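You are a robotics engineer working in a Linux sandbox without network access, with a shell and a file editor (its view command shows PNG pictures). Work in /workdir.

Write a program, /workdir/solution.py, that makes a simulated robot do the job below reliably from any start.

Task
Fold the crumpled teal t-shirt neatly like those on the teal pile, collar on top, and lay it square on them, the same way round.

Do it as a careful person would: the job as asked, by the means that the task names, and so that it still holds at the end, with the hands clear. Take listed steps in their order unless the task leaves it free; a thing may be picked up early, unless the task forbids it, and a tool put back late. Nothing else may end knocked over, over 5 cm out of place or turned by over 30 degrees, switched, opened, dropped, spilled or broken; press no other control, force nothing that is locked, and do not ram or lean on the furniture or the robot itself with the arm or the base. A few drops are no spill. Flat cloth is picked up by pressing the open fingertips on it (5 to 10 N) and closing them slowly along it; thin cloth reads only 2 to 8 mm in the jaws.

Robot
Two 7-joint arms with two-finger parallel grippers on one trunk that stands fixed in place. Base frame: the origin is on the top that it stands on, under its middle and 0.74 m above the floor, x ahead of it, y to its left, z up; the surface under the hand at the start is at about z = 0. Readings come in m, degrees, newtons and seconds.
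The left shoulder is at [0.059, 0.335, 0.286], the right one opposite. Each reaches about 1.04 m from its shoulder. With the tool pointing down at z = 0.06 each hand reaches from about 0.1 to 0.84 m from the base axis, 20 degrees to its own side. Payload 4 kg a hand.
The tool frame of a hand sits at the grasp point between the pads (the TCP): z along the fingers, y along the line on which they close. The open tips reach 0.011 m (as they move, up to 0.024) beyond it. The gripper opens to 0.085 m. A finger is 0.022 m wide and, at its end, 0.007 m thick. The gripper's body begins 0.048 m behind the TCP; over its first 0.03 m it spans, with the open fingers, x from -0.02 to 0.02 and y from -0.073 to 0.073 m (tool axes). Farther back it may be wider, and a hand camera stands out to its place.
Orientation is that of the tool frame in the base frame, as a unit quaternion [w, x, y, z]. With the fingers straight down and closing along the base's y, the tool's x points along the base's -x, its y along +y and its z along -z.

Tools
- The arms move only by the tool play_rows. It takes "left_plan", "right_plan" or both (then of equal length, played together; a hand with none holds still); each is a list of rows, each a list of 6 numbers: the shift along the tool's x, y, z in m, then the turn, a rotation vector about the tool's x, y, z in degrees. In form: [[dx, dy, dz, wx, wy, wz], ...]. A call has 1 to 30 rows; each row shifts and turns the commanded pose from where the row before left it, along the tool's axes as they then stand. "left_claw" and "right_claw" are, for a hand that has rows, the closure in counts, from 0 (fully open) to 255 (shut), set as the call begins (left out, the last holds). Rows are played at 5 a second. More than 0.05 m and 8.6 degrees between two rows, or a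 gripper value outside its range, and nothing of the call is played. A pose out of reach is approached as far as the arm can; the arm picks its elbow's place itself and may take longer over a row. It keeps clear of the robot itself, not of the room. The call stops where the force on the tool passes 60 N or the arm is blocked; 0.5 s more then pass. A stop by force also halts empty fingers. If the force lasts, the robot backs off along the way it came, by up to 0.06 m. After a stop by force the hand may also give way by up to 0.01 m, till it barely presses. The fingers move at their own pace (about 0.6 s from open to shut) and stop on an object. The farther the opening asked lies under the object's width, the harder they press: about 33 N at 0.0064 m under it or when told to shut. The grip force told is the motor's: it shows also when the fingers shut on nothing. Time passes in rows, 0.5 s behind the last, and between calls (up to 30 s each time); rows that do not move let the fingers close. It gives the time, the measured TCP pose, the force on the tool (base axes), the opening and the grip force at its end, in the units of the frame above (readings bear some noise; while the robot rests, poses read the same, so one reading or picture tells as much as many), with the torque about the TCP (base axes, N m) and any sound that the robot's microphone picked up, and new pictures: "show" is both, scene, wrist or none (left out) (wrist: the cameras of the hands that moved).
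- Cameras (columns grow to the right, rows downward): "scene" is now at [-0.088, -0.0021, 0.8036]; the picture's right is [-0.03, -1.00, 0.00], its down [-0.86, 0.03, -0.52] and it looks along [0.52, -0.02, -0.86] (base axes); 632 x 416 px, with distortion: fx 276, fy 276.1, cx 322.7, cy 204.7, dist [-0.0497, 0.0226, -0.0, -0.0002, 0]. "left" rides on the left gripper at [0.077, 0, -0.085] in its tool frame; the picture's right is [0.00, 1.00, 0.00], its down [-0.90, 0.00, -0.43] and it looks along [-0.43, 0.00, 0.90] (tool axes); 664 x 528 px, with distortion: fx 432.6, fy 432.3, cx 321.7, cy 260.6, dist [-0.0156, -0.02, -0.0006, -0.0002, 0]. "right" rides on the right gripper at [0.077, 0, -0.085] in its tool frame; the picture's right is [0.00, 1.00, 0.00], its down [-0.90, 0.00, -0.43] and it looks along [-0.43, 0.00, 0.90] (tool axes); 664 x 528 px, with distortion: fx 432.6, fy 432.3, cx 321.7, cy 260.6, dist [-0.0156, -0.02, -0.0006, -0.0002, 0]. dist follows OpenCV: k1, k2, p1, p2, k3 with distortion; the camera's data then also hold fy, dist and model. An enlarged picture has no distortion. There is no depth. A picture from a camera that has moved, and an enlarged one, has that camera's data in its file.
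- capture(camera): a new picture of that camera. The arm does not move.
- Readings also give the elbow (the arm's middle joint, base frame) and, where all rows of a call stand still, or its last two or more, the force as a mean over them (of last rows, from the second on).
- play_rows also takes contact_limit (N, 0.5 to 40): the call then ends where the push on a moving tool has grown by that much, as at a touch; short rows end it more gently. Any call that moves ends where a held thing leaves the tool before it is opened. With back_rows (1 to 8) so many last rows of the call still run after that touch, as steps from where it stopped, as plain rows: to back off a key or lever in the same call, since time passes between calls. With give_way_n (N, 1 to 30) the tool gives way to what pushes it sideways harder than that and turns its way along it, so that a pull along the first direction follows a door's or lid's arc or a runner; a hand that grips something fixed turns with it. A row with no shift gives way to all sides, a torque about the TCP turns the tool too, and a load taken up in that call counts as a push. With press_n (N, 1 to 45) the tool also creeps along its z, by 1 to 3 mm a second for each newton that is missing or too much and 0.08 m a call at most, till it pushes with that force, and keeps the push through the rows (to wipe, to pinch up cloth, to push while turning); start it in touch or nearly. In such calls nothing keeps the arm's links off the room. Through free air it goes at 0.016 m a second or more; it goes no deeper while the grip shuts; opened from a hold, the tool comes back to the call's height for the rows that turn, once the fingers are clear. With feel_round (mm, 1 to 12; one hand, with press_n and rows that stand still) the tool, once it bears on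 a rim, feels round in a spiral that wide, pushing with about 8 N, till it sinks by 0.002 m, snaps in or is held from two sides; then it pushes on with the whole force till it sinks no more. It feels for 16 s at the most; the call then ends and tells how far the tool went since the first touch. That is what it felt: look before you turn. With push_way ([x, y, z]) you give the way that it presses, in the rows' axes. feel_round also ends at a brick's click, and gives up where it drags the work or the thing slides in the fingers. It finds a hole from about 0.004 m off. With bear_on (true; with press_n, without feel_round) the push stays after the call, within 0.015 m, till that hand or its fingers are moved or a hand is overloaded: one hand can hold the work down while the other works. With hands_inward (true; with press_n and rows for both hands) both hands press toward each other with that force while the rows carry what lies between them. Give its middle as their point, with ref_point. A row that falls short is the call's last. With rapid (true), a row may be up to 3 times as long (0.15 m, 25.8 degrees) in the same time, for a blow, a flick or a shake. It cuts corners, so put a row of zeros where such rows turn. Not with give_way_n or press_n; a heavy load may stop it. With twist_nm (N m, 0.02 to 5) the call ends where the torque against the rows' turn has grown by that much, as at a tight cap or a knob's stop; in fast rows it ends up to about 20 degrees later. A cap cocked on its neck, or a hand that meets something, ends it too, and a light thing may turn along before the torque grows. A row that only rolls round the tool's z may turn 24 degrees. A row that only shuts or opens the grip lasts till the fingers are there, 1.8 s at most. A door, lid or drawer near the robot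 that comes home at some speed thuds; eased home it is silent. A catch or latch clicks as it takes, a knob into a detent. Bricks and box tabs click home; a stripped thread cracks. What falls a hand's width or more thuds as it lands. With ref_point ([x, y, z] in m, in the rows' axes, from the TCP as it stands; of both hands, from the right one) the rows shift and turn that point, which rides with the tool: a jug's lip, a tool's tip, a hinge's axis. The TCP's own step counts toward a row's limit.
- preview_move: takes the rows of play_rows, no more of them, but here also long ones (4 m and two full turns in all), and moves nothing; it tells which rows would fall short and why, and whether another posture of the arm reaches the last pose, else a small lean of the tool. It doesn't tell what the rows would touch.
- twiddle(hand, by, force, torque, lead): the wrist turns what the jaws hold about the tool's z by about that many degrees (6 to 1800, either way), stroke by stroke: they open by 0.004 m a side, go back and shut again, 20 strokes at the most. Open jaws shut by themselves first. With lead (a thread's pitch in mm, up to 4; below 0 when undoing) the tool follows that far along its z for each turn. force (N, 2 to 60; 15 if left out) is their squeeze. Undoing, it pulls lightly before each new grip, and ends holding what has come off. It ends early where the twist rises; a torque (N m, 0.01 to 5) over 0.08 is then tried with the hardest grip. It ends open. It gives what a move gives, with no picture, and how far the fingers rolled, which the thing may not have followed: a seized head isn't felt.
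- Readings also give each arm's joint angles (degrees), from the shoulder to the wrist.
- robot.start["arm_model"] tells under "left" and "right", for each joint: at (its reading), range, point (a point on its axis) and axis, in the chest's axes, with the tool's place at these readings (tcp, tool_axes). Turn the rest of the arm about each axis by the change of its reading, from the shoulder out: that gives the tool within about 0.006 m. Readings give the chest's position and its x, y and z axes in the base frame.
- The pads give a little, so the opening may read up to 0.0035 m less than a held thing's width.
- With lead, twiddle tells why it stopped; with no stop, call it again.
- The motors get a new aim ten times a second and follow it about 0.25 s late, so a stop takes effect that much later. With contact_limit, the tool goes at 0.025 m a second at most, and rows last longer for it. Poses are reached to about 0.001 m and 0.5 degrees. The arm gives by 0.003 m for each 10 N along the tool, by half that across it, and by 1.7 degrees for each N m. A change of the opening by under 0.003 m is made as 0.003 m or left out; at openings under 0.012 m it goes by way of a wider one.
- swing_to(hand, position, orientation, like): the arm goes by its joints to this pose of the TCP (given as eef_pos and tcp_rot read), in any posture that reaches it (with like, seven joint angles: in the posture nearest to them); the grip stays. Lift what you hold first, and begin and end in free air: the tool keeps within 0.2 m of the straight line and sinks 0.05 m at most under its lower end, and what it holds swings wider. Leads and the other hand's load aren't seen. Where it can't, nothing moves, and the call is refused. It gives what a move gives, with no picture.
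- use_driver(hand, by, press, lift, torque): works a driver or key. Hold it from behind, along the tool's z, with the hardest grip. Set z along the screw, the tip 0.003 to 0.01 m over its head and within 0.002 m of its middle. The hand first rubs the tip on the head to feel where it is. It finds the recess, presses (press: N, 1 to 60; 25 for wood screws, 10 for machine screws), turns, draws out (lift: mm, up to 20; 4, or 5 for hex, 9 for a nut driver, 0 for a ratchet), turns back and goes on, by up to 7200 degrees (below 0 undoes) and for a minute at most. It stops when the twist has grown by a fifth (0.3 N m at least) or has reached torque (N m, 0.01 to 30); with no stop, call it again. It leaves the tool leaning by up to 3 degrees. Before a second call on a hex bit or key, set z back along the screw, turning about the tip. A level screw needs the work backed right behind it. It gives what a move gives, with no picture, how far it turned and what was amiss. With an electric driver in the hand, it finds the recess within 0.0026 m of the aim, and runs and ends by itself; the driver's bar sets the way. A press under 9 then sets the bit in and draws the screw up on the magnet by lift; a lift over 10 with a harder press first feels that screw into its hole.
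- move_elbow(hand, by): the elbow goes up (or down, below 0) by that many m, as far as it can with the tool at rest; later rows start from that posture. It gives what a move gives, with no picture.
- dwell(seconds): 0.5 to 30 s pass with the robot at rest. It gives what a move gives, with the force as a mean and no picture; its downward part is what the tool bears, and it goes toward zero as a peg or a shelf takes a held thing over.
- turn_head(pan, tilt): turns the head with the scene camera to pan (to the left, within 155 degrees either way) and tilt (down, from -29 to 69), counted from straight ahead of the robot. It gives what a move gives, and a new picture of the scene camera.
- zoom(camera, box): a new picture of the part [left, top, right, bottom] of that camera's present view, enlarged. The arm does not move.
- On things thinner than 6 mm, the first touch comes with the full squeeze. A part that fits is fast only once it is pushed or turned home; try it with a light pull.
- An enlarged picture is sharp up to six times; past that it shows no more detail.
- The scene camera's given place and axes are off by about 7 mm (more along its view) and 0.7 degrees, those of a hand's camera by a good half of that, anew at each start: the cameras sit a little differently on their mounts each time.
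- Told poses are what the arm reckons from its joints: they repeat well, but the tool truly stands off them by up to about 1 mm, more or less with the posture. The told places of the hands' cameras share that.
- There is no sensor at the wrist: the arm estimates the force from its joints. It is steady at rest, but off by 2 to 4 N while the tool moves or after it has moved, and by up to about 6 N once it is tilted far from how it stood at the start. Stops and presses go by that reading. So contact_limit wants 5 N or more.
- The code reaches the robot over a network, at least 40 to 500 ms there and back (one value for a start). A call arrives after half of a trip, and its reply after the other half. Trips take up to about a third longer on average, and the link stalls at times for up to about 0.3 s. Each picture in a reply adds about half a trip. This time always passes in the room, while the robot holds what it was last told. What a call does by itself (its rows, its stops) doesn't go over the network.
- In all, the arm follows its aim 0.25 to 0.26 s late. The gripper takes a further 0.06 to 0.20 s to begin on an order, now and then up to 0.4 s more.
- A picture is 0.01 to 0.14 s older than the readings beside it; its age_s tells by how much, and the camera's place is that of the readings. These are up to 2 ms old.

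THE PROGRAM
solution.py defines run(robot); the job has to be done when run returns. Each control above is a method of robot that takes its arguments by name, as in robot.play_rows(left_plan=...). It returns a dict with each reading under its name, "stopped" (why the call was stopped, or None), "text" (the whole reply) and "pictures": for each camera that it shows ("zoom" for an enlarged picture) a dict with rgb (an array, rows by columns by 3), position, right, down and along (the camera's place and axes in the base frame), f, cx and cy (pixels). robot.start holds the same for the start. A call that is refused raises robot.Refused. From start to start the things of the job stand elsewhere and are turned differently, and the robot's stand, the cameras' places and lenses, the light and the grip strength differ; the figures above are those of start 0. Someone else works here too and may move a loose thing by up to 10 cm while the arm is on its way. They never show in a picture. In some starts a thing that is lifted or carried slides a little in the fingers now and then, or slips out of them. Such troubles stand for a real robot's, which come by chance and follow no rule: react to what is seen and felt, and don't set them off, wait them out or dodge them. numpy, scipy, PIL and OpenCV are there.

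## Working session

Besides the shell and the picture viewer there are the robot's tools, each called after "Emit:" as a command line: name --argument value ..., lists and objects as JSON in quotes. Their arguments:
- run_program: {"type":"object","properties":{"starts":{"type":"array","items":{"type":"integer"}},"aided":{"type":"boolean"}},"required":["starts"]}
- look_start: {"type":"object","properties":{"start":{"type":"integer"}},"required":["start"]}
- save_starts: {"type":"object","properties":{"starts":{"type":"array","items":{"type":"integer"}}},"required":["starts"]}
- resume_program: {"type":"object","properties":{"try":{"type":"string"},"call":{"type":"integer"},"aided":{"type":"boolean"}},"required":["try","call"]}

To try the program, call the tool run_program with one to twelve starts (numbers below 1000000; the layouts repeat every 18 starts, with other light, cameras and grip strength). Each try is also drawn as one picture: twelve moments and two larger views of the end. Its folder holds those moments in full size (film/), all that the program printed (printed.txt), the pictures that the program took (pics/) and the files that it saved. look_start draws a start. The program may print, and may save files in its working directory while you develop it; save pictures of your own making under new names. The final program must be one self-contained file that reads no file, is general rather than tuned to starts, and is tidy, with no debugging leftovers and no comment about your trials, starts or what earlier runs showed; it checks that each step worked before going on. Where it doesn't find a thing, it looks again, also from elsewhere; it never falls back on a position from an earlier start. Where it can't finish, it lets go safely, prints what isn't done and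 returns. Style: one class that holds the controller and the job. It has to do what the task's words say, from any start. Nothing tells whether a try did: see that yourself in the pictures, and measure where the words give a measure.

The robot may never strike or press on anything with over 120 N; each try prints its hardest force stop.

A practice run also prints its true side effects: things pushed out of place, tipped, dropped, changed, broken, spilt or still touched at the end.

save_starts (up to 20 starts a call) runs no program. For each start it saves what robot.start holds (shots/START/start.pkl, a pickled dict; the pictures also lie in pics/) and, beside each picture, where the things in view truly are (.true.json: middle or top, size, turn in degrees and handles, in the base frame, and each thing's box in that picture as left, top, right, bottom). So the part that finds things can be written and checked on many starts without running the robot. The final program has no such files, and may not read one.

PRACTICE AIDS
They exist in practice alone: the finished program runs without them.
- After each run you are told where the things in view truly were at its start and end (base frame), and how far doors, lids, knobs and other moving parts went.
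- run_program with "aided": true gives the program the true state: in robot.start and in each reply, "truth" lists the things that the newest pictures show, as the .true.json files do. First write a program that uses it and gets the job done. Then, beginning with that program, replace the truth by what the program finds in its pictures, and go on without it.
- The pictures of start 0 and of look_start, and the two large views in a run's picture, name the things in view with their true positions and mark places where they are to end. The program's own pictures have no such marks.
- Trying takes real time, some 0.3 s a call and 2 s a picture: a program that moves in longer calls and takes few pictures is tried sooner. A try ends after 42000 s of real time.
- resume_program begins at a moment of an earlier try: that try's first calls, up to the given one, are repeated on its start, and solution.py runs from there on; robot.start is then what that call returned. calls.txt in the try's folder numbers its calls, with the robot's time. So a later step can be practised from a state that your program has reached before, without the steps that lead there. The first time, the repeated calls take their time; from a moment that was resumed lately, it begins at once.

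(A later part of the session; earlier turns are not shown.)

```bash
cd /workdir; cat src/p1_vision.py
```

```text
# ---------------------------------------------------------------- plane geometry

def unit(vector):
    vector = np.asarray(vector, float)
    return vector / np.maximum(np.linalg.norm(vector, axis=-1, keepdims=True), 1e-9)


def heading(angle):
    """The level unit vector at this angle."""
    return np.stack([np.cos(np.radians(angle)), np.sin(np.radians(angle))], -1)


def bearing(vector):
    vector = np.asarray(vector, float)
    return np.degrees(np.arctan2(vector[..., 1], vector[..., 0]))


def left_of(vector):
    vector = np.asarray(vector, float)
    return np.stack([-vector[..., 1], vector[..., 0]], -1)


def wrapped(angle):
    return (angle + 180.0) % 360.0 - 180.0


def distance(a, b):
    return np.linalg.norm(np.asarray(a, float) - b, axis=-1)


# ---------------------------------------------------------------- cameras

def camera_axes(picture):
    return np.stack([picture['right'], picture['down'], picture['along']], 1)


def remounted(picture, error):
    """The picture with its camera shifted and turned by error, in the camera's own axes."""
    axes = camera_axes(picture)
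    right, down, along = (axes @ Rotation.from_rotvec(error[3:]).as_matrix()).T
    return {**picture, 'position': picture['position'] + axes @ error[:3], 'right': right, 'down': down, 'along': along}


def project(picture, points):
    """The pixels (column, row) that show these points; far outside the picture where none does."""
    local = (np.asarray(points, float) - picture['position']) @ camera_axes(picture)
    x, y = np.moveaxis(local[..., :2] / np.maximum(local[..., 2:], 1e-3), -1, 0)
    k1, k2, p1, p2, k3 = picture.get('dist', np.zeros(5))
    r2 = np.minimum(x * x + y * y, 2.5)
    gain = 1 + r2 * (k1 + r2 * (k2 + r2 * k3))
    column = picture['cx'] + picture['f'] * (x * gain + 2 * p1 * x * y + p2 * (r2 + 2 * x * x))
    row = picture['cy'] + picture.get('fy', picture['f']) * (y * gain + 2 * p2 * x * y + p1 * (r2 + 2 * y * y))
    return np.where((r2 < 2.5)[..., None], np.stack([column, row], -1), -1e4)


def at_height(points, z):
    points = np.asarray(points, float)
    return np.concatenate([points, np.full(points.shape[:-1] + (1,), z)], -1)


def cell_points(cells):
    return CORNER + CELL * np.asarray(cells, float)


def point_cells(points):
    return np.clip(np.rint((np.asarray(points) - CORNER) / CELL).astype(int), 0, np.array(SHAPE) - 1)


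def sample(raster, points):
    cells = point_cells(points)
    return raster[cells[..., 0], cells[..., 1]]


def top_view(picture, z=0.0):
    """The picture as if everything in it lay at height z and were seen from above; black where unseen."""
    coarse = np.stack(np.meshgrid(np.arange(1.5, SHAPE[0], 4), np.arange(1.5, SHAPE[1], 4), indexing='ij'), -1)
    pixels = project(picture, at_height(cell_points(coarse), z)).astype(np.float32)
    return cv2.remap(picture['rgb'], cv2.resize(pixels, SHAPE[::-1]), None, cv2.INTER_LINEAR)


def disc(radius):
    size = 2 * int(round(radius / CELL)) + 1
    return cv2.getStructuringElement(cv2.MORPH_ELLIPSE, (size, size))


def morph(mask, operation, radius):
    return cv2.morphologyEx(mask.astype(np.uint8), operation, disc(radius)) > 0


def hues(image):
    """The logarithms of red over green and of green over blue, and the brightness."""
    smooth = cv2.GaussianBlur(image.astype(np.float32), (0, 0), 0.8) + 3
    red, green, blue = np.moveaxis(smooth, -1, 0)
    return np.log(red / green), np.log(green / blue), green


def wood_mask(image):
    """Where a top view shows the bare table: the prevailing warm colour, paler in glare and deeper in shade."""
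    red, yellow, bright = hues(image)
    warm = (red > 0.02) & (red < 0.33) & (yellow > 0.13) & (yellow > red) & (bright > 50)
    if warm.sum() < 1000:
        return warm
    deeper = yellow - np.median(yellow[warm])
    redder = red - np.median(red[warm]) - 0.45 * deeper
    like = (abs(redder) < 0.06) & (deeper > -0.17) & (deeper < 0.35) & (bright > 35)
    return morph(morph(like, cv2.MORPH_CLOSE, 0.003), cv2.MORPH_OPEN, 0.012)


def floor_mask(image, table):
    """Where a top view shows the floor, which is a good deal redder than the table."""
    red, yellow, bright = hues(image)
    like = (red > np.median(red[table]) + 0.2) & (yellow > 0.1) & (bright > 12)
    return morph(morph(like, cv2.MORPH_CLOSE, 0.009), cv2.MORPH_OPEN, 0.025)


def largest_part(mask):
    labels = ndimage.label(morph(mask, cv2.MORPH_CLOSE, 0.015))[0]
    return ndimage.binary_fill_holes(labels == np.bincount(labels[labels > 0]).argmax())


def depth_in(mask):
    """How far each cell lies inside a mask; below 0 outside."""
    return CELL * (ndimage.distance_transform_edt(mask) - ndimage.distance_transform_edt(~mask))


def wood_grain(picture):
    """The fine pattern of the table in a top view, and where there is any."""
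    image = top_view(picture)
    wood = morph(wood_mask(image), cv2.MORPH_ERODE, 0.01)
    shade = np.log(image[..., 1:].sum(-1, dtype=np.float32) + 4)
    return (cv2.GaussianBlur(shade, (0, 0), 1.2) - cv2.GaussianBlur(shade, (0, 0), 5)) * wood, wood


def grain_matches(first, second, half=28, reach=30):
    """Pairs of table points at which two results of wood_grain show the same patch."""
    pairs, margin = [], half + reach
    for row, column in itertools.product(range(margin, SHAPE[0] - margin, 36), range(margin, SHAPE[1] - margin, 36)):
        patch = np.s_[row - half:row + half + 1, column - half:column + half + 1]
        if second[1][patch].mean() < 0.95 or first[1][patch].mean() < 0.8:
            continue
        window = first[0][row - margin:row + margin + 1, column - margin:column + margin + 1]
        score = cv2.matchTemplate(window, second[0][patch], cv2.TM_CCOEFF_NORMED)
        i, j = np.unravel_index(score.argmax(), score.shape)
        if score[i, j] < 0.6 or min(i, j) == 0 or max(i, j) == 2 * reach:
            continue
        fine = [0.5 * (a - c) / min(a - 2 * b + c, -1e-6) for a, b, c in (score[i - 1:i + 2, j], score[i, j - 1:j + 2])]
        pairs.append([[row + i - reach + fine[0], column + j - reach + fine[1]], [row, column]])
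    return cell_points(np.reshape(pairs, (-1, 2, 2)))


def mount_errors(views):
    """How each camera sits on its mount, from the table's grain in (camera name, picture) views."""
    names = ['scene', *HANDS]
    grains = [wood_grain(picture) for _, picture in views]
    links = []
    for a, b in itertools.combinations(range(len(views)), 2):
        pairs = grain_matches(grains[a], grains[b]) if views[b][0] != 'scene' else []
        if len(pairs) >= 4:
            links.append([(*views[k], at_height(pairs[:, end], 0.0)) for end, k in enumerate((a, b))])
    spread = np.array([[0.006] * 3 + [0.01] * 3] + 2 * [[0.004] * 3 + [0.006] * 3])

    def landing(name, picture, points, errors):
        true = remounted(picture, errors[names.index(name)])
        rays = (points - picture['position']) @ camera_axes(picture) @ camera_axes(true).T
        return (true['position'] - rays * true['position'][2] / rays[:, 2:])[:, :2]

    def misfit(scaled):
        errors = scaled.reshape(3, 6) * spread
        return np.concatenate([0.5 * scaled] + [(landing(*a, errors) - landing(*b, errors)).ravel() / 0.0015 for a, b in links])

    rough = optimize.least_squares(misfit, np.zeros(18), loss='soft_l1').x
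    fit = optimize.least_squares(misfit, rough, loss='cauchy')
    agreeing = int((abs(fit.fun[18:]).reshape(-1, 2).max(1) < 1.5).sum())
    return dict(zip(names, fit.x.reshape(3, 6) * spread)), agreeing
```

```bash
cd /workdir; cat src/p2_shape.py; cat src/p3_arm.py
```

```text
# ---------------------------------------------------------------- cloth in a top view

def print_mask(image):
    """The red of the print on a shirt's front."""
    red, _, bright = hues(image)
    return (red > 0.72) & (image[..., 0] > 110) & (bright > 15)


def shows_print(image):
    """Whether a picture of hanging cloth shows the print, which glare may pale, in the midst of teal."""
    red, yellow, bright = hues(image)
    teal = (red < -0.1) & (yellow > -0.17) & (yellow < 0.3) & (bright > 12)
    inside = ndimage.binary_fill_holes(ndimage.binary_closing(teal, iterations=3))
    return (inside & (red > 0.45) & (red - yellow > 0.35)).sum() > 0.001 * teal.size


def cloth_patches(image, least=0.008):
    """Masks of the teal things in a top view that cover at least that area, the largest first."""
    red, yellow, bright = hues(image)
    teal = morph((red < -0.14) & (yellow > -0.17) & (yellow < 0.3) & (bright > 12), cv2.MORPH_OPEN, 0.0015)
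    cloth = teal | (morph(print_mask(image), cv2.MORPH_DILATE, 0.004) & morph(teal, cv2.MORPH_CLOSE, 0.025))
    labels, count = ndimage.label(morph(cloth, cv2.MORPH_CLOSE, 0.003))
    areas = np.bincount(labels.ravel(), minlength=count + 1)[1:] * CELL ** 2
    return [ndimage.binary_fill_holes(labels == k + 1) for k in np.argsort(-areas) if areas[k] > least]


def outline(mask):
    """The edge of a mask as evenly spaced points, counterclockwise."""
    contour = max(cv2.findContours(mask.astype(np.uint8), cv2.RETR_EXTERNAL, cv2.CHAIN_APPROX_NONE)[0], key=len)
    points = ndimage.gaussian_filter1d(cell_points(contour[:, 0, ::-1]), 1.5, axis=0, mode='wrap')
    if (left_of(points) * np.roll(points, -1, 0)).sum() < 0:
        points = points[::-1]
    closed = np.vstack([points, points[:1]])
    along = np.r_[0, np.cumsum(distance(closed[1:], closed[:-1]))]
    even = np.arange(0, along[-1], EDGE_STEP)
    return np.stack([np.interp(even, along, closed[:, k]) for k in (0, 1)], 1)


def shape_of(mask, image):
    cells = np.argwhere(mask)
    marks = cell_points(np.argwhere(print_mask(image) & mask))
    return SimpleNamespace(mask=mask, image=image, edge=outline(mask), centre=cell_points(cells.mean(0)),
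                           area=len(cells) * CELL ** 2, marks=marks, printed=len(marks) * CELL ** 2)


def corners(edge, scale=0.03, least=42.0):
    """The outward corners of an outline, in order: index, point, turn and the way into the cloth."""
    span = int(scale / EDGE_STEP)
    behind, ahead = unit(edge - np.roll(edge, span, 0)), unit(np.roll(edge, -span, 0) - edge)
    turn = wrapped(bearing(ahead) - bearing(behind))
    peaks = (turn >= ndimage.maximum_filter1d(turn, 2 * span - 1, mode='wrap')) & (turn > least)
    return [SimpleNamespace(index=k, point=edge[k], turn=turn[k], inward=unit(ahead[k] - behind[k]))
            for k in np.flatnonzero(peaks)]


def square_ends(edge, widths, side, bow):
    """Straight stretches of an outline between two roughly right-angled corners, the truest first.

    Their width lies within widths, they bow by bow at most, and the edges next to them are followed for side.
    """
    found, ends = corners(edge), []
    for first, second in itertools.permutations(found, 2):
        width = distance(first.point, second.point)
        steps = (second.index - first.index) % len(edge)
        if not widths[0] < width < widths[1] or steps * EDGE_STEP > 1.25 * width:
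            continue
        across = unit(second.point - first.point)
        inward = left_of(across)
        sag = abs((edge[(first.index + np.arange(steps)) % len(edge)] - first.point) @ inward).max()
        run = int(side / EDGE_STEP)
        sides = [edge[(first.index - run) % len(edge)] - first.point, edge[(second.index + run) % len(edge)] - second.point]
        skew = max(abs(wrapped(bearing(way) - bearing(inward))) for way in sides)
        if sag < bow and skew < 35 and min(np.linalg.norm(sides, axis=1)) > 0.85 * side:
            flaw = sag / bow + skew / 35 + 2 * abs(width - np.mean(widths)) / np.ptp(widths)
            ends.append(SimpleNamespace(points=np.array([first.point, second.point]), middle=(first.point + second.point) / 2,
                                        across=across, inward=inward, width=width, flaw=flaw))
    return sorted(ends, key=lambda end: end.flaw)


def squared_up(shape, angle):
    """A frame for a shape whose long sides run at roughly this angle.

    Its origin is the middle of the near end (the hem or the fold); edge is the outline in that frame.
    """
    ways = bearing(np.roll(shape.edge, -10, 0) - np.roll(shape.edge, 10, 0))
    for spread in (30, 12, 8):
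        off = wrapped(2 * (ways - angle)) / 2
        sides = [off[(abs(off) < spread) & (np.sign(heading(ways) @ heading(angle)) == sign)] for sign in (1, -1)]
        angle += np.mean([np.median(side) for side in sides if len(side) > 10] or [0])
    axes = np.array([heading(angle), left_of(heading(angle))])
    edge = shape.edge @ axes.T
    near = np.percentile(edge[:, 0], 8)
    band = edge[(edge[:, 0] > near + 0.04) & (edge[:, 0] < near + 0.14), 1]
    sides = [np.median(band[sign * (band - band.mean()) > 0]) for sign in (1, -1)]
    middle, width = np.mean(sides), sides[0] - sides[1]
    near = np.median(edge[(abs(edge[:, 1] - middle) < 0.4 * width) & (edge[:, 0] < near + 0.06), 0])
    edge = edge - [near, middle]
    return SimpleNamespace(origin=np.array([near, middle]) @ axes, angle=angle, edge=edge, width=width,
                           length=edge[:, 0].max(), shape=shape)


def profile(frame, way, offsets):
    """How far a frame's outline reaches in a way along one of its axes, at these offsets along the other."""
    near = abs(frame.edge @ np.abs(way)[::-1] - np.asarray(offsets)[..., None]) < EDGE_STEP
    return np.where(near, frame.edge @ way, -1).max(-1)


def flank(frame, side):
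    """Points along the left (1) or right (-1) side of a frame's outline: how far along and how far out."""
    along = np.arange(0.004, frame.length - 0.03, EDGE_STEP)
    return along, profile(frame, (0, side), along)


def side_grips(frame, side):
    """Where to take a side of a flat shirt, at its hem and at its sleeve: how far along and how far out."""
    along, out = flank(frame, side)
    hem = along[(out > frame.width / 2 - 0.012).argmax()] + 0.011
    out = ndimage.uniform_filter1d(out, 9)
    sleeve = along[np.where(along > 0.2, out + 0.15 * along, -1).argmax()]
    return [(at, np.interp(at, along, out)) for at in (hem, sleeve)]


def neck_in(frame):
    """How far the neck lies to the left in a frame, and by how much the outline there departs from a collar's."""
    across, offsets = np.arange(-0.14, 0.14, EDGE_STEP), np.linspace(-0.064, 0.064, 65)
    collar = np.where(abs(offsets) < 0.05, -0.018 * (1 - (offsets / 0.05) ** 2), -0.4 * (abs(offsets) - 0.05))
    windows = np.lib.stride_tricks.sliding_window_view(profile(frame, (1, 0), across), len(offsets))
    misfit = (windows - collar).std(1)
    return across[misfit.argmin() + len(offsets) // 2], misfit.min()


def box_round(edge):
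    """The centre, length, width and lengthwise angle of the smallest rectangle round an outline."""
    points = cv2.boxPoints(cv2.minAreaRect(edge.astype(np.float32))).astype(float)
    short, long = sorted([points[1] - points[0], points[2] - points[1]], key=np.linalg.norm)
    return points.mean(0), np.linalg.norm(long), np.linalg.norm(short), bearing(long)


def crossing(rays):
    """The point that lies closest to these (origin, point) rays."""
    across = [np.eye(3) - np.outer(unit(point - origin), unit(point - origin)) for origin, point in rays]
    return np.linalg.lstsq(np.vstack(across), np.concatenate([m @ ray[0] for m, ray in zip(across, rays)]), rcond=None)[0]


def ring(centre, radius):
    return centre + radius * heading(np.arange(0, 360, 15))


def filled(points):
    """A mask of the convex area round these points."""
    mask = np.zeros(SHAPE, np.uint8)
    cv2.fillConvexPoly(mask, cv2.convexHull(point_cells(points)[:, ::-1].astype(np.int32)), 1)
    return mask > 0


# ---------------------------------------------------------------- arms

def tool_axes(poses):
    """The tool's x, y and z axes, as columns, for any number of poses."""
    poses = np.asarray(poses, float)
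    flat = poses.reshape(-1, 6)
    turn = Rotation.from_rotvec(np.radians(flat[:, 3:4] - 180) * [0, 0, 1])
    lean = Rotation.from_rotvec(at_height(-left_of(np.radians(flat[:, 4:])), 0.0))
    return ((lean * turn).as_matrix() * [-1, 1, -1]).reshape(poses.shape[:-1] + (3, 3))


def read_pose(reply, hand, near):
    """The measured pose of a hand, with the azimuth that is closest to near."""
    axes = Rotation.from_quat(np.roll(reply[f'{hand}_tcp_rot'], -1)).as_matrix()
    lean = np.degrees(np.arccos(np.clip(-axes[2, 2], -1, 1))) * unit(axes[:2, 2])
    level = tool_axes([0, 0, 0, 0, *lean])
    azimuth = np.degrees(np.arctan2(-axes[:, 0] @ level[:, 1], axes[:, 0] @ level[:, 0]))
    return np.r_[reply[f'{hand}_eef_pos'] + TIP * axes[:, 2], near + wrapped(azimuth - near), lean]


def rows_between(poses):
    """The rows of play_rows that lead through these poses."""
    axes = tool_axes(poses)
    tcp = np.asarray(poses)[:, :3] - TIP * axes[..., 2]
    shifts = np.einsum('nij,ni->nj', axes[:-1], np.diff(tcp, axis=0))
    turns = Rotation.from_matrix(np.einsum('nij,nik->njk', axes[:-1], axes[1:])).as_rotvec(degrees=True)
    return np.hstack([shifts, turns]).tolist()


def gap(first, second):
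    """The least free distance between two sets of balls."""
    (a, a_radii), (b, b_radii) = first, second
    squares = (a * a).sum(-1)[..., :, None] + (b * b).sum(-1)[..., None, :] - 2 * a @ np.swapaxes(b, -1, -2)
    return (np.sqrt(np.maximum(squares, 0)) - a_radii[:, None] - b_radii).min((-1, -2))


def arm_balls(poses, axes, elbow, shoulder, space):
    """The balls round an arm, and their margins (m) to the trunk, the table and the bounds of the free space."""
    wrist = poses[..., :3] - HAND * axes[..., 2]
    links = [wrist + share * (elbow - wrist) for share in (0.25, 0.5, 0.75, 1.0)]
    links += [elbow + share * (shoulder - elbow) for share in (0.25, 0.5, 0.75)]
    hand = poses[..., None, :3] + HAND_BALLS[:, :3] @ np.swapaxes(axes, -1, -2)
    centres = np.concatenate([hand, np.stack(links, -2)], -2)
    radii = np.r_[HAND_BALLS[:, 3], 0.05, 0.05, 0.055, 0.065, 0.055, 0.055, 0.055]
    margins = [gap((centres[..., :-3, :], radii[:-3]), (TRUNK_BALLS[:, :3], TRUNK_BALLS[:, 3])),
               (centres[..., 3:, 2] - radii[3:]).min(-1), (sample(space, centres[..., :2]) - radii).min(-1) - 0.01]
    return (centres, radii), margins


def posture(hand, poses, space):
    """The balls round an arm that comes to these poses from its parking place, and its margins (m) to all limits."""
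    poses = np.asarray(poses, float)
    axes, shoulder = tool_axes(poses), SHOULDER[hand]
    wrist = poses[..., :3] - HAND * axes[..., 2]
    reach, way = distance(wrist, shoulder), unit(wrist - shoulder)
    outward, up = unit(way[..., :2]), unit([0, 0, 1] - way * way[..., 2:])
    span = np.clip(reach, 0.15, 0.73)[..., None]
    foot = (UPPER_ARM ** 2 - FOREARM ** 2 + span ** 2) / (2 * span)
    # The elbow swivels to the side as the hand leans and turns.
    swivel = -np.radians(0.65 * (poses[..., 4:] * left_of(outward)).sum(-1) + 0.14 * bearing(way) + 0.04 * poses[..., 3])
    out = np.cos(swivel)[..., None] * up + np.sin(swivel)[..., None] * at_height(left_of(outward), 0.0)
    elbow = shoulder + foot * way + np.sqrt(UPPER_ARM ** 2 - foot ** 2) * out
    forearm = np.einsum('...i,...ij->...j', unit(wrist - elbow), axes)
    bend = np.degrees(np.arccos(np.clip(forearm[..., 2], -1, 1)))
    twist = poses[..., 3] - bearing(way)
    twist += wrapped(bearing(forearm) - twist)
    swayed = np.min([sample(space, elbow[..., :2] + sway * left_of(outward)) for sway in (0.05, -0.05)], 0)
    balls, margins = arm_balls(poses, axes, elbow, shoulder, space)
    margins += [0.722 - reach, reach - 0.245, 0.002 * (113 - bend), 0.002 * (168 - abs(twist)),
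                0.5 * (((elbow - shoulder)[..., :2] * outward).sum(-1) + 0.06), 0.5 * (swayed - 0.06)]
    return balls, np.stack(margins, -1)


def joint_frames(model, angles):
    """The places and axes of an arm's joints, and its TCP and tool axes, at these joint angles."""
    turn, shift, places, axes = np.eye(3), CHEST, [], []
    turns = Rotation.from_rotvec(np.radians(angles - model['at'])[:, None] * model['axis']).as_matrix()
    for point, axis, own in zip(model['point'], model['axis'], turns):
        places.append(shift + turn @ point)
        axes.append(turn @ axis)
        turn = turn @ own
        shift = places[-1] - turn @ point
    return np.array(places), np.array(axes), shift + turn @ model['tcp'], turn @ np.transpose(model['tool_axes'])


def followed(hand, poses, space, model, angles):
    """Like posture, for an arm that sets out with these joint angles and turns its joints as little as it can."""
    path, elbows, misses, wanted = [], [], [], tool_axes(poses)
    for pose, axes in zip(poses, wanted):
        for _ in range(4):
            places, pivots, tcp, tool = joint_frames(model, angles)
            miss = np.r_[pose[:3] - TIP * axes[:, 2] - tcp, 0.3 * Rotation.from_matrix(axes @ tool.T).as_rotvec()]
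            if np.linalg.norm(miss) < 0.001:
                break
            slopes = np.vstack([np.cross(pivots, tcp - places).T, 0.3 * pivots.T])
            change = slopes.T @ np.linalg.solve(slopes @ slopes.T + 1e-4 * np.eye(6), miss)
            angles = angles + np.degrees(np.clip(change, -0.2, 0.2))
        path.append(angles)
        elbows.append(places[3])
        misses.append(np.linalg.norm(miss))
    path, elbows, (lowest, highest) = np.array(path), np.array(elbows), np.transpose(model['range'])
    balls, margins = arm_balls(poses, wanted, elbows, SHOULDER[hand], space)
    margins += [0.004 * (np.minimum(path - lowest, highest - path).min(1) - 2), 0.006 - np.array(misses)]
    return balls, np.stack(margins, -1)


def uncrossed(poses):
    """How far one of the hands keeps to its own side of the line along the other's arm."""
    return np.max([-SIDE[hand] * (left_of(unit(poses[hand][..., :2] - SHOULDER[hand][:2]))
                                  * (poses[other][..., :2] - SHOULDER[hand][:2])).sum(-1) for hand, other in (HANDS, HANDS[::-1])], 0)


def hardship(margins):
    return 4 * (np.maximum(1 - margins / COMFORT, 0) ** 2).sum(-1)


def eased(wanted, give, space):
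    """Turns and leans the wanted poses of both hands as far as reach and clearance ask for.

    wanted and give hold an array for each hand. give tells, for each pose, the degrees of azimuth, of lean toward
    the camera's side and of lean across it that cost one point. Returns the poses, their cost and their least margin.
    """
    def varied(hand, change):
        azimuth = wanted[hand][..., 3:4] + change[..., :1]
        side = heading(azimuth[..., 0])
        lean = wanted[hand][..., 4:] + change[..., 1:2] * side + change[..., 2:] * left_of(side)
        return np.concatenate([np.broadcast_to(wanted[hand][..., :3], change.shape), azimuth, lean], -1)

    changes = {hand: np.zeros(give[hand].shape) for hand in HANDS}
    poses = dict(wanted)
    steps = np.vstack([np.zeros(3), np.eye(3), -np.eye(3)]).reshape((7,) + (1,) * (give['left'].ndim - 1) + (3,))
    for size in (12, 12, 12, 8, 6, 3, 3):
        for hand, other in (HANDS, HANDS[::-1]):
            tried = changes[hand] + size * steps
            balls, margins = posture(hand, varied(hand, tried), space)
            apart = gap(balls, posture(other, poses[other], space)[0])[..., None]
            cost = hardship(margins) + hardship(apart) + ((tried / give[hand]) ** 2).sum(-1)
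            changes[hand] = np.take_along_axis(tried, cost.argmin(0)[None, ..., None], 0)[0]
            poses[hand] = varied(hand, changes[hand])
    (left, left_margins), (right, right_margins) = (posture(hand, poses[hand], space) for hand in HANDS)
    margins = np.concatenate([left_margins, right_margins, np.stack([gap(left, right), uncrossed(poses) - 0.03], -1)], -1)
    cost = hardship(margins) + sum(((changes[hand] / give[hand]) ** 2).sum(-1) for hand in HANDS)
    return poses, cost, margins.min(-1)


def plans(choices, give, resting, space, regrip=False, least=-0.006):
    """Feasible plans for these choices, the easiest first.

    A choice is (tracks by hand, extra cost); a hand without a track stays at its resting pose.
    With regrip a hand may take its track with the camera on either side.
    """
    options = []
    for number, (tracks, extra) in enumerate(choices):
        sides = []
        for hand, track in tracks.items():
            twist = track[:, 3] - bearing(track[:, :2] - SHOULDER[hand][:2])
            turns = sorted(np.arange(-720, 721, 180), key=lambda turn: abs(twist + turn).max())[:2] if regrip else [0]
            sides.append([track + [0, 0, 0, turn, 0, 0] for turn in turns])
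        options += [(number, dict(zip(tracks, picked)), extra) for picked in itertools.product(*sides)]
    give = np.asarray(give, float)
    wanted = {hand: np.array([tracks.get(hand, np.tile(resting[hand], (len(give), 1))) for _, tracks, _ in options]) for hand in HANDS}
    gives = {hand: np.array([give if hand in tracks else np.full_like(give, RIGID) for _, tracks, _ in options]) for hand in HANDS}
    poses, cost, margin = eased(wanted, gives, space)
    found = []
    for k, (number, tracks, extra) in enumerate(options):
        turning = sum(abs(poses[hand][k, 0, 3] - resting[hand][3]) + abs(poses[hand][k, -1, 3]) for hand in tracks)
        if margin[k].min() > least:
            found.append(SimpleNamespace(tracks={hand: poses[hand][k] for hand in tracks}, choice=number,
                                         cost=cost[k].mean() + 0.3 * cost[k].max() + extra + turning / 900))
    return sorted(found, key=lambda plan: plan.cost)


def awkwardness(hand, poses, space):
    """A quick guess at how hard it is for a hand to bring its fingertips to these places."""
    points, z = poses[..., :2], poses[..., 2]
    radius = distance(points, SHOULDER[hand][:2])
    excess = [(0.28 - radius) / 0.06, (radius - 0.7 + 0.1 * z) / 0.05, (0.14 - distance(points, [0.01, 0])) / 0.03,
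              (0.17 - distance(points, SHOULDER[hand][:2] * [1, -1])) / 0.03, (0.05 - points[..., 0]) / 0.05,
              (0.13 - sample(space, points)) / 0.03]
    return (np.maximum(excess, 0) ** 2).sum(0)


# ---------------------------------------------------------------- tracks
# A track is the row of poses that one hand goes through. Most are laid out in a frame of the cloth, whose first
# axis runs from the held edge toward the cloth that trails it (from hem to collar), and then placed on the table.

def spot(points, origin, angle):
    """Points of a frame at this origin and angle, in the base frame."""
    points = np.asarray(points, float)
    return origin + points[..., :1] * heading(angle) + points[..., 1:] * left_of(heading(angle))


def placed(tracks, origin, angle):
    """Tracks of a frame at this origin and angle, in the base frame."""
    tracks = np.asarray(tracks, float)
    return np.concatenate([spot(tracks[..., :2], origin, angle), tracks[..., 2:4] + [0, angle], spot(tracks[..., 4:], 0, angle)], -1)


def either_way(tracks):
    """The ways to give one or two tracks to the hands."""
    return [dict(zip(hands, tracks)) for hands in itertools.permutations(HANDS, len(tracks))]


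def fold_choices(tracks, origin, angle):
    """The choices for folding along tracks of a frame: by either hand, and at a cost with less lean."""
    tracks = placed(tracks, origin, angle)
    return [(way, cost) for share, cost in ((1, 0), (0.3, 3)) for way in either_way(tracks * [1, 1, 1, 1, share, share])]


def in_rows(start, ways, step):
    """The poses, one a row, that lead each hand from its start through its poses in ways."""
    legs = np.array([[start[hand], *way] for hand, way in ways.items()], float)
    rows = [legs[:, :0]]
    for begin, end in zip(legs.swapaxes(0, 1)[:-1], legs.swapaxes(0, 1)[1:]):
        lean = distance(end[:, 4:], begin[:, 4:])
        shift = distance(end[:, :3], begin[:, :3]) + TIP * np.radians(lean)
        turn = np.hypot(abs(end - begin)[:, 3] + 0.4 * lean, lean)
        count = int(np.ceil(max(shift.max() / step, turn.max() / ROW_TURN, 1) - 1e-6))
        rows.append(np.linspace(begin, end, count + 1, axis=1)[:, 1:])
    return dict(zip(ways, np.concatenate(rows, 1)))


def withdrawn(track):
    """The track with two more poses, which take the opened fingers out of the cloth and above it."""
    back = np.array(track[-1], float)
    back[:3] += [0, 0, 0.005] - 0.035 * tool_axes(back)[:, 2]
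    return np.vstack([track, back, back * [1, 1, 1, 1, 0.4, 0.4] + [0, 0, 0.07, 0, 0, 0]])


def lay_track(depth, offset, lean):
    """Lays hanging cloth down by drawing it over the table, to the frame's origin."""
    way = [(depth + 0.02, depth + 0.035, 0), (depth, depth, 0), (depth - 0.12, depth - 0.08, 0),
           (depth / 2 - 0.03, depth / 2, 0.3), (0.06, 0.08, 0.8), (0, 0.012, 1)]
    return withdrawn([[along, offset, z, 0, share * lean, 0] for along, z, share in way])


def fold_track(start, end, closing, lean, rise, low):
    """Carries the cloth at start over the fold line that lies about halfway to end."""
    start, end = np.asarray(start, float), np.asarray(end, float)
    back, height = unit(start - end), rise * distance(start, end) / 2
    way = [(0, 0, 0), (0.05, 0.2, 0), (0.25, 0.72, 0.1), (0.5, 1, 0.4), (0.75, 0.7, 0.8), (0.95, 0.2, 1), (1, 0, 1)]
    return withdrawn([[*(start + share * (end - start)), low + up * height, closing + 90, *(leaning * lean * back)]
                      for share, up, leaning in way])


def side_by_side(middle, span):
    return {hand: middle + [0, SIDE[hand] * span / 2] for hand in HANDS}


def swing_tracks(start, end, heights):
    """Tracks that carry the line between the hands from the poses start to the places end, turning them with it."""
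    lines = [poses['left'][:2] - poses['right'][:2] for poses in (start, end)]
    middles = [(poses['left'][:2] + poses['right'][:2]) / 2 for poses in (start, end)]
    turn, share = wrapped(bearing(lines[1]) - bearing(lines[0])), np.linspace(0, 1, len(heights))[:, None]
    spans = np.linalg.norm(lines, axis=1)
    line = heading(bearing(lines[0]) + turn * share[:, 0]) * (spans[0] + share * (spans[1] - spans[0]))
    middle = middles[0] + share * (middles[1] - middles[0])
    return {hand: np.hstack([middle + SIDE[hand] * line / 2, np.c_[heights], start[hand][3] + turn * share, 0 * line])
            for hand in HANDS}


def orbit(hand, start, end, count):
    """Poses from start to end, both left out, that go round the hand's shoulder."""
    ends = np.array([start, end], float)
    arms = ends[:, :2] - SHOULDER[hand][:2]
    ends[:, 0], ends[:, 1] = np.linalg.norm(arms, axis=1), bearing(arms)
    poses = np.linspace(*ends, count + 2)[1:-1]
    poses[:, :2] = SHOULDER[hand][:2] + np.maximum(poses[:, :1], 0.24) * heading(poses[:, 1])
    return poses
```

```bash
cd /workdir; sed -n 1,380p src/p4_class.py
```

```text
class ShirtFolder:
    """The controller and the job. A step that goes wrong raises RuntimeError; the job then lets go and looks again."""

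    V = dict(hem=(0.032, 0.014, 25), side=(0.034, 0.011, 30, 0.7), up=(0.04, 0.014, 20), carry=(0.045, 0.008, 20))

    def __init__(self, robot):
        self.robot = robot
        self.reply = robot.start
        self.mounts = {name: np.zeros(6) for name in ('scene', *HANDS)}
        self.pose = {}
        for hand in HANDS:
            forearm = bearing(np.subtract(self.reply[f'{hand}_eef_pos'], self.reply[f'{hand}_elbow']))
            self.pose[hand] = read_pose(self.reply, hand, forearm - SIDE[hand] * self.joints(hand)[6])
        self.holding = set()
        self.space = np.ones(SHAPE)     # how far it is from each place to where a wall may stand
        self.scene = self.seen = self.table = self.room = self.pile = self.hub = self.expected = self.places = None
        self.place = self.collar_angle = None       # known from the time that the shirt has been laid out flat
        self.on_pile = False
        self.draws = self.lays = self.tucks = self.setbacks = 0

    # ------------------------------------------------------------ moving

    def joints(self, hand):
        return np.array(self.reply[f'{hand}_joint angles'])

    def move(self, ways, step=0.048, opening=None, **options):
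        """Plays the rows that lead each hand through its poses; with a contact_limit a touch ends them."""
        if opening is not None:
            options.update({f'{hand}_claw': round(255 * (1 - opening / FULL_OPENING)) for hand in ways})
        ahead = in_rows(self.pose, ways, step)
        shortfalls = 0
        while shortfalls < 4 and (count := min(30, len(next(iter(ahead.values()))))):
            rows = {f'{hand}_plan': rows_between([self.pose[hand], *poses[:count]]) for hand, poses in ahead.items()}
            self.reply = self.robot.play_rows(**rows, **options)
            if not self.reply['stopped'] and 'out of reach' not in self.reply['text']:
                self.pose.update({hand: poses[count - 1] for hand, poses in ahead.items()})
                ahead = {hand: poses[count:] for hand, poses in ahead.items()}
                continue
            self.read_poses(ways)
            if self.reply['stopped']:
                if 'contact_limit' in options:
                    return
                raise RuntimeError(self.reply['stopped'])
            shortfalls += 1
            scale = [1, 1, 1, 0.002, 0.002, 0.002]
            off = sum(distance(poses[:count] * scale, self.pose[hand] * scale) for hand, poses in ahead.items())
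            rest = {hand: poses[off.argmin() + 1 + shortfalls:] for hand, poses in ahead.items()}
            ahead = in_rows(self.pose, rest, step)
        if max(distance(self.pose[hand][:3], way[-1][:3]) for hand, way in ways.items()) > 0.025:
            raise RuntimeError('a hand fell short of its pose')

    def read_poses(self, hands):
        self.pose.update({hand: read_pose(self.reply, hand, self.pose[hand][3]) for hand in hands})

    def set_jaws(self, hands, opening):
        self.move({hand: [self.pose[hand]] for hand in hands}, opening=opening)

    def is_clear(self, legs, least):
        """Whether the arms keep this margin, or the one that they have now, in going these ways one after the other."""
        poses = {hand: self.pose[hand][None] for hand in HANDS}
        for ways in legs:
            rows = in_rows({hand: poses[hand][-1] for hand in ways}, ways, 0.04)
            count = len(next(iter(rows.values())))
            poses = {hand: np.vstack([poses[hand], rows.get(hand, poses[hand][[-1] * count])]) for hand in HANDS}
        models = self.robot.start['arm_model']
        balls, margins = zip(*(followed(hand, poses[hand], self.space, models[hand], self.joints(hand)) for hand in HANDS))
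        margins = np.column_stack([*margins, gap(*balls) - 0.004])
        return (margins > np.minimum(least, margins[0] - 0.002)).all()

    def first_clear(self, found, trouble):
        """The first of these plans that the arms can follow from where they are."""
        for least, plan in itertools.product(LEAST_MARGINS, found[:8]):
            if self.is_clear([plan.tracks], least):
                return plan
        raise RuntimeError(trouble)

    def route(self, goals, least, then=()):
        """Legs that take empty hands to their goals, together or in turn; None if they, or the ways then, are not clear."""
        orders = [[list(goals)]]
        if len(goals) > 1:
            orders += [[[hand] for hand in order] for order in itertools.permutations(goals)]
        for order in orders:
            at, legs = dict(self.pose), []
            for hands in order:
                arches = {hand: orbit(hand, at[hand], goals[hand], 6) for hand in hands}
                for arch in arches.values():
                    arch[:, 2] = np.maximum(arch[:, 2], 0.12)
                arches = plans([(arches, 0)], [CARRYING] * 6, at, self.space, least=-np.inf)[0].tracks
                legs.append({hand: [*arches[hand], goals[hand]] for hand in hands})
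                at.update({hand: goals[hand] for hand in hands})
            if self.is_clear(legs, least):
                return legs if not then or self.is_clear([*legs, *then], least) else None
        return None

    def go(self, goals, opening=None):
        """Takes empty hands to their goals; False if there is no clear way."""
        legs = next(filter(None, (self.route(goals, least) for least in LEAST_MARGINS)), [])
        for leg in legs:
            self.move(leg, opening=opening)
        return bool(legs)

    def approach(self, choices, give, leasts=LEAST_MARGINS):
        """The easiest plan for these choices that has a clear way, with the legs that lead above its start; or None."""
        choices = [({hand: np.vstack([track[0] + [0, 0, 0.07, 0, 0, 0], track]) for hand, track in tracks.items()}, extra)
                   for tracks, extra in choices]
        found = plans(choices, [give[0], *give], self.pose, self.space, regrip=True)
        for least, plan in itertools.product(leasts, found[:8]):
            legs = self.route({hand: track[0] for hand, track in plan.tracks.items()}, least, then=[plan.tracks])
            if legs:
                tracks = {hand: track[1:] for hand, track in plan.tracks.items()}
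                return SimpleNamespace(legs=legs, tracks=tracks, choice=plan.choice, cost=plan.cost)
        return None

    def park(self):
        """Takes the empty hands out of the scene camera's view of the work, with their elbows up."""
        goals = {hand: PARK[hand] + [0, 0, 0, np.clip(self.pose[hand][3], -100, 100), 0, 0]
                 for hand in HANDS if hand not in self.holding}
        away = {hand: goal for hand, goal in goals.items() if distance(self.pose[hand][:3], goal[:3]) > 0.01}
        if away and self.go(away):
            self.read_poses(away)
        for hand, goal in goals.items():
            if distance(self.pose[hand][:3], goal[:3]) > 0.01 or abs(self.joints(hand)[2]) > 15:
                axes = tool_axes(goal)
                self.reply = self.robot.swing_to(hand=hand, position=(goal[:3] - TIP * axes[:, 2]).tolist(),
                                                 orientation=np.roll(Rotation.from_matrix(axes).as_quat(), 1).tolist(),
                                                 like=[-4, 0, 0, 98, 0, 82, float(-SIDE[hand] * goal[3])])
                self.pose[hand] = read_pose(self.reply, hand, goal[3])

    def let_go(self):
        """Lowers what the hands hold onto the table, opens them and parks them."""
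        hands = list(self.holding)
        if hands:
            if max(self.pose[hand][2] for hand in hands) > 0.09:
                with contextlib.suppress(RuntimeError):
                    self.lower(hands)
            self.set_jaws(hands, 0.05)
            self.holding.clear()
        low = {hand: [pose + [0, 0, 0.12 - pose[2], 0, 0, 0]] for hand, pose in self.pose.items() if pose[2] < 0.1}
        if low:
            self.move(low)
        self.park()

    def lower(self, hands):
        """Brings these hands down over the middle of the free table, or as near to it as they get."""
        over = self.hub - np.mean([self.pose[hand][:2] for hand in hands], 0)
        choices = [({hand: np.array([[*(self.pose[hand][:2] + share * over), z, self.pose[hand][3], 0, 0]
                                     for z in (max(self.pose[hand][2], 0.2), 0.07)]) for hand in hands}, 30 * (1 - share))
                   for share in (1, 0.6, 0.3, 0)]
        found = plans(choices, [DANGLING] * 2, self.pose, self.space, least=-0.02)
        self.move(self.first_clear(found, 'the hands cannot come down').tracks)

    # ------------------------------------------------------------ holding cloth

    def pinch(self, choices, give, opening, shape, layers=2, base=0.0):
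        """Pinches the cloth at the start of the easiest of these choices of tracks, and returns the plan."""
        plan = self.approach(choices, give)
        if not plan:
            raise RuntimeError('the hands cannot reach the cloth there')
        for leg in plan.legs:
            self.move(leg, opening=opening)
        if shape and self.has_moved(shape):
            raise RuntimeError('the shirt has been moved')
        ways = {}
        for hand, track in plan.tracks.items():
            low = base - 0.0043 + 0.7 * LAYER * layers + 0.011 * np.sin(np.radians(np.linalg.norm(track[0, 4:])))
            ways[hand] = [np.r_[track[0, :2], low + above, track[0, 3:]] for above in (0.025, 0.006, 0)]
        self.move(ways)
        self.holding |= set(ways)
        self.set_jaws(ways, 0)
        self.check_hold()
        return plan

    def check_hold(self):
        if any(self.reply[f'{hand}_opening'] < 0.0009 for hand in self.holding):
            raise RuntimeError('a hand has no cloth')

    def carry(self, tracks, step=0.045):
        self.move(tracks, step)
        self.check_hold()

    def set_down(self, tracks, opening, step=0.045):
        """Carries the cloth along withdrawn tracks, lets go of it and parks."""
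        self.carry({hand: track[:-2] for hand, track in tracks.items()}, step)
        self.set_jaws(tracks, opening)
        self.holding.clear()
        self.move({hand: track[-2:] for hand, track in tracks.items()})
        self.park()

    # ------------------------------------------------------------ looking

    def capture(self, camera):
        return remounted(self.robot.capture(camera=camera)['pictures'][camera], self.mounts[camera])

    def aim_head(self, pan):
        self.reply = self.robot.turn_head(pan=pan, tilt=62)
        self.scene = self.reply['pictures']['scene']

    def zoom(self, points):
        """An enlarged scene picture that shows these points."""
        pixels = project(self.scene, points)
        size = np.array(self.scene['rgb'].shape[1::-1]) - 1
        box = np.r_[np.clip(pixels.min(0), 0, size - 40), np.clip(pixels.max(0), 40, size)]
        picture = self.robot.zoom(camera='scene', box=[int(value) for value in box])['pictures']['zoom']
        return remounted(picture, self.mounts['scene'])

    def zoom_round(self, centre, radius):
        return self.zoom(at_height(ring(centre, radius), 0.0))

    def look_down(self, point):
        """A picture from a hand's camera straight above this point."""
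        choices = []
        for hand, turn in itertools.product(HANDS, range(-135, 180, 45)):
            azimuth = bearing(point - SHOULDER[hand][:2]) + turn
            pose = np.r_[point, 0.47, azimuth, 17 * heading(azimuth)]
            pose[:3] -= tool_axes(pose) @ [0.077, 0, -0.085 - TIP]
            choices.append(({hand: pose[None]}, 0))
        for plan in plans(choices, [(RIGID, 4, 4)], self.pose, self.space):
            (hand, track), = plan.tracks.items()
            if self.go({hand: track[0]}, FULL_OPENING):
                return self.capture(hand)
        raise RuntimeError('no camera gets above that place')

    def other_views(self):
        """Pictures of the table from further places, for a thing that has not been found."""
        for pan in (45, -45):
            self.aim_head(pan)
            picture = self.capture('scene')
            self.aim_head(0)
            yield picture
        for point in ([0.3, 0.55], [0.3, -0.55], [0.3, 0.15], [0.3, -0.15]):
            if sample(self.table, point):
                picture = self.look_down(np.array(point))
                self.park()
                yield picture

    def shapes_in(self, picture, z, least=0.008, beside_pile=False):
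        """The teal things that a picture shows on the table, taken to lie at height z; the largest first."""
        image = top_view(picture, z)
        unseen = morph(image.max(-1) == 0, cv2.MORPH_DILATE, 0.005)
        if beside_pile:
            rays = np.vstack([at_height(self.pile.corners, top) for top in (0, self.pile.top)]) - picture['position']
            hidden = picture['position'] + rays * (z - picture['position'][2]) / rays[:, 2:]
            image[morph(filled(hidden[:, :2]), cv2.MORPH_DILATE, 0.012)] = 0
        masks = [mask for mask in cloth_patches(image, least) if (mask & self.table).sum() > 0.5 * mask.sum()]
        shapes = [shape_of(mask, image) for mask in masks]
        for shape in shapes:
            shape.z, shape.whole = z, not (shape.mask & unseen).any()
        return shapes

    def find_shirt(self):
        """The shirt's shape on the table; the smaller it is, the higher its edges are taken to lie."""
        def pictures():
            yield self.zoom_round(self.expected, 0.33)
            yield self.zoom_round(self.hub, 0.7)
            yield from self.other_views()

        for picture in pictures():
            for shirt in self.shapes_in(picture, 0.004, beside_pile=True)[:1]:
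                if not shirt.whole or picture['f'] < 450:
                    picture = self.zoom_round(shirt.centre, 0.38)
                height = np.clip(0.0005 / shirt.area, 0.004, 0.012)
                shirt = (self.shapes_in(picture, height, beside_pile=True) or [shirt])[0]
                self.expected = shirt.centre
                return shirt
        raise RuntimeError('the shirt is nowhere in sight')

    def has_moved(self, shape):
        """Whether cloth now shows where this shape had none."""
        now = self.shapes_in(self.zoom_round(shape.centre, 0.33), shape.z, 0.002, beside_pile=True)
        before = morph(shape.mask, cv2.MORPH_DILATE, 0.006)
        return sum((other.mask & ~before).sum() for other in now) * CELL ** 2 > 0.0007

    def pile_has_moved(self):
        """Whether bare table shows where the pile stood."""
        wood = wood_mask(top_view(self.zoom_round(self.pile.centre, 0.3), self.pile.top / 2))
        return wood[filled(self.pile.corners)].mean() > 0.1

    # ------------------------------------------------------------ getting to know the table

    def calibrate(self):
        """Finds how the cameras sit on their mounts, from views of the table's grain; returns those views."""
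        views = []
        first = {hand: np.sign(self.pose[hand][3]) for hand in HANDS}
        for x, y, turn, lean in ((0.41, 0.24, 65, 0), (0.42, 0.22, 0, 15), (0.38, 0.25, -65, 0)):
            goals = {hand: np.array([x, y * SIDE[hand], 0.33, turn * first[hand], lean, 0]) for hand in HANDS}
            if not self.go(goals, FULL_OPENING):
                self.park()
                self.go(goals, FULL_OPENING)
            views += [(hand, self.capture(hand)) for hand in HANDS]
        self.park()
        views += [('scene', self.zoom_round([0.3, y], 0.3)) for y in (0.18, -0.18)]
        errors, agreeing = mount_errors(views[::-1])
        if agreeing < 20:
            print('The cameras could hardly be checked against each other.')
        self.mounts = errors
        return [remounted(picture, errors[name]) for name, picture in views]

    def survey(self):
        """Checks the cameras and finds the table, the free space round it and the pile."""
        self.mounts = {name: np.zeros(6) for name in self.mounts}
        self.aim_head(0)
        views = self.calibrate()
        overview = self.capture('scene')
        image = top_view(overview)
        cloth = morph(np.any([np.zeros(SHAPE, bool), *cloth_patches(image, 0.002)], 0), cv2.MORPH_DILATE, 0.012)
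        self.seen = largest_part(wood_mask(image) | cloth)
        self.table = filled(cell_points(np.argwhere(self.seen)[::20]))
        unwalled = cell_points(np.argwhere(largest_part(self.seen | floor_mask(image, self.seen)))[::20])
        own = [ring(place[hand][:2], 0.17) for place in (SHOULDER, PARK) for hand in HANDS]
        self.space = depth_in(filled(np.vstack([unwalled, *own])))
        self.find_pile([overview, *views])

    def find_pile(self, pictures):
        """Looks for the pile in these and further pictures, and plans the work beside it."""
        tried = []
        for picture in itertools.chain(pictures, self.other_views()):
            for shape in sorted(self.shapes_in(picture, 0.03, 0.002), key=lambda shape: -shape.printed):
                if shape.printed > 0.0002 and all(distance(shape.centre, point) > 0.15 for point in tried):
                    tried.append(shape.centre)
                    if self.measure_pile(shape.centre):
                        self.park()
                        self.plan_places()
                        return
        raise RuntimeError('the pile is nowhere in sight')

    def measure_pile(self, guess):
        """Measures the pile near this point from above; False if what lies there is none."""
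        top, rays = self.pile.top if self.pile else 0.04, []
        aside = 0.0 if self.pile else 0.07 * unit(self.pose['left'][:2] + self.pose['right'][:2] - 2 * guess)
        for _ in range(4):
            point = guess if rays else guess + aside
            picture = self.look_down(point)
            shapes = [shape for shape in self.shapes_in(picture, top - 0.008) if distance(shape.centre, guess) < 0.17]
            shape = max(shapes, key=lambda shape: shape.printed, default=None)
            if shape is None or shape.printed < 0.0003:
                return False
            rays.append((picture['position'], at_height(shape.marks.mean(0), shape.z)))
            guess = box_round(shape.edge)[0]
            if distance(point, guess) < 0.03 and shape.whole:
                break
        if not self.pile and distance(rays[0][0], rays[-1][0]) > 0.04:
            top = np.clip(crossing([rays[0], rays[-1]])[2], 0.015, 0.12)
            shape = min(self.shapes_in(picture, top - 0.008), key=lambda shape: distance(shape.centre, guess))
        centre, length, width, angle = box_round(shape.edge)
        if shape.area < 0.86 * length * width or not 0.15 < length < 0.3:
            return False
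        mark = shape.marks.mean(0)
        angle += 180 * ((mark - centre) @ heading(angle) > 0)
        corners = spot(np.array([[1, 1], [1, -1], [-1, -1], [-1, 1]]) * [length / 2, width / 2], centre, angle)
        self.pile = SimpleNamespace(centre=centre, length=length, width=width, angle=angle, top=top, mark=mark,
                                    origin=centre - length / 2 * heading(angle), corners=corners)
        return True

    def plan_places(self):
        """Works out where on the free table each way of laying the shirt leaves the next steps within reach."""
        free = self.seen & ~morph(filled(self.pile.corners), cv2.MORPH_DILATE, 0.01)
        for x, y, radius in ((0.06, 0.33, 0.06), (0.06, -0.33, 0.06), (0.0, 0.0, 0.05), (0.04, 0.0, 0.04)):
            free &= ~filled(ring([x, y], radius))
        self.room = depth_in(free)

        def pair(*points):
            return np.array([[[*point, 0, 0, 0, 0]] for point in points], float)

        def mirrored(*points):
            return np.vstack([points, np.multiply(points, [1, -1])])

        def laying(depth, *offsets):
            return np.array([lay_track(depth, offset, 0)[:-2] for offset in offsets])

        hanging = np.array([[[0, y, z, 0, 0, 0] for z in (0.1, 0.4)] for y in (0.2, -0.2)])
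        self.hub = self.ranked_places(mirrored([-0.13, 0.1], [0.13, 0.1], [0, 0.22]), [hanging], [0])[0].origin
        self.expected = self.hub
        line = self.ranked_places(mirrored([0, 0.03], [0.25, 0.1], [0.44, 0.13], [0.48, 0.04]),
                                  [laying(LINE_DEPTH, 0), pair((0, 0), (0.43, 0.08)), pair((0, 0), (0.43, -0.08))])
        spread = self.ranked_places(mirrored([-0.06, 0], [-0.02, 0.24], [0.14, 0.18], [0.3, 0.16], [0.3, 0]),
                                    [laying(SPREAD_DEPTH, 0.21, -0.21), pair((0.28, 0.15), (0.28, -0.15)),
                                     pair((-0.03, 0.23), (-0.03, -0.23))])
        sides = {side: [(0, HEM_WIDTH / 2), (0.3, 0.225)] for side in (1, -1)}
        moves = [laying(HEM_DEPTH, 0.145, -0.145), self.hem_tracks([-0.014, -0.014], 0.2)]
```

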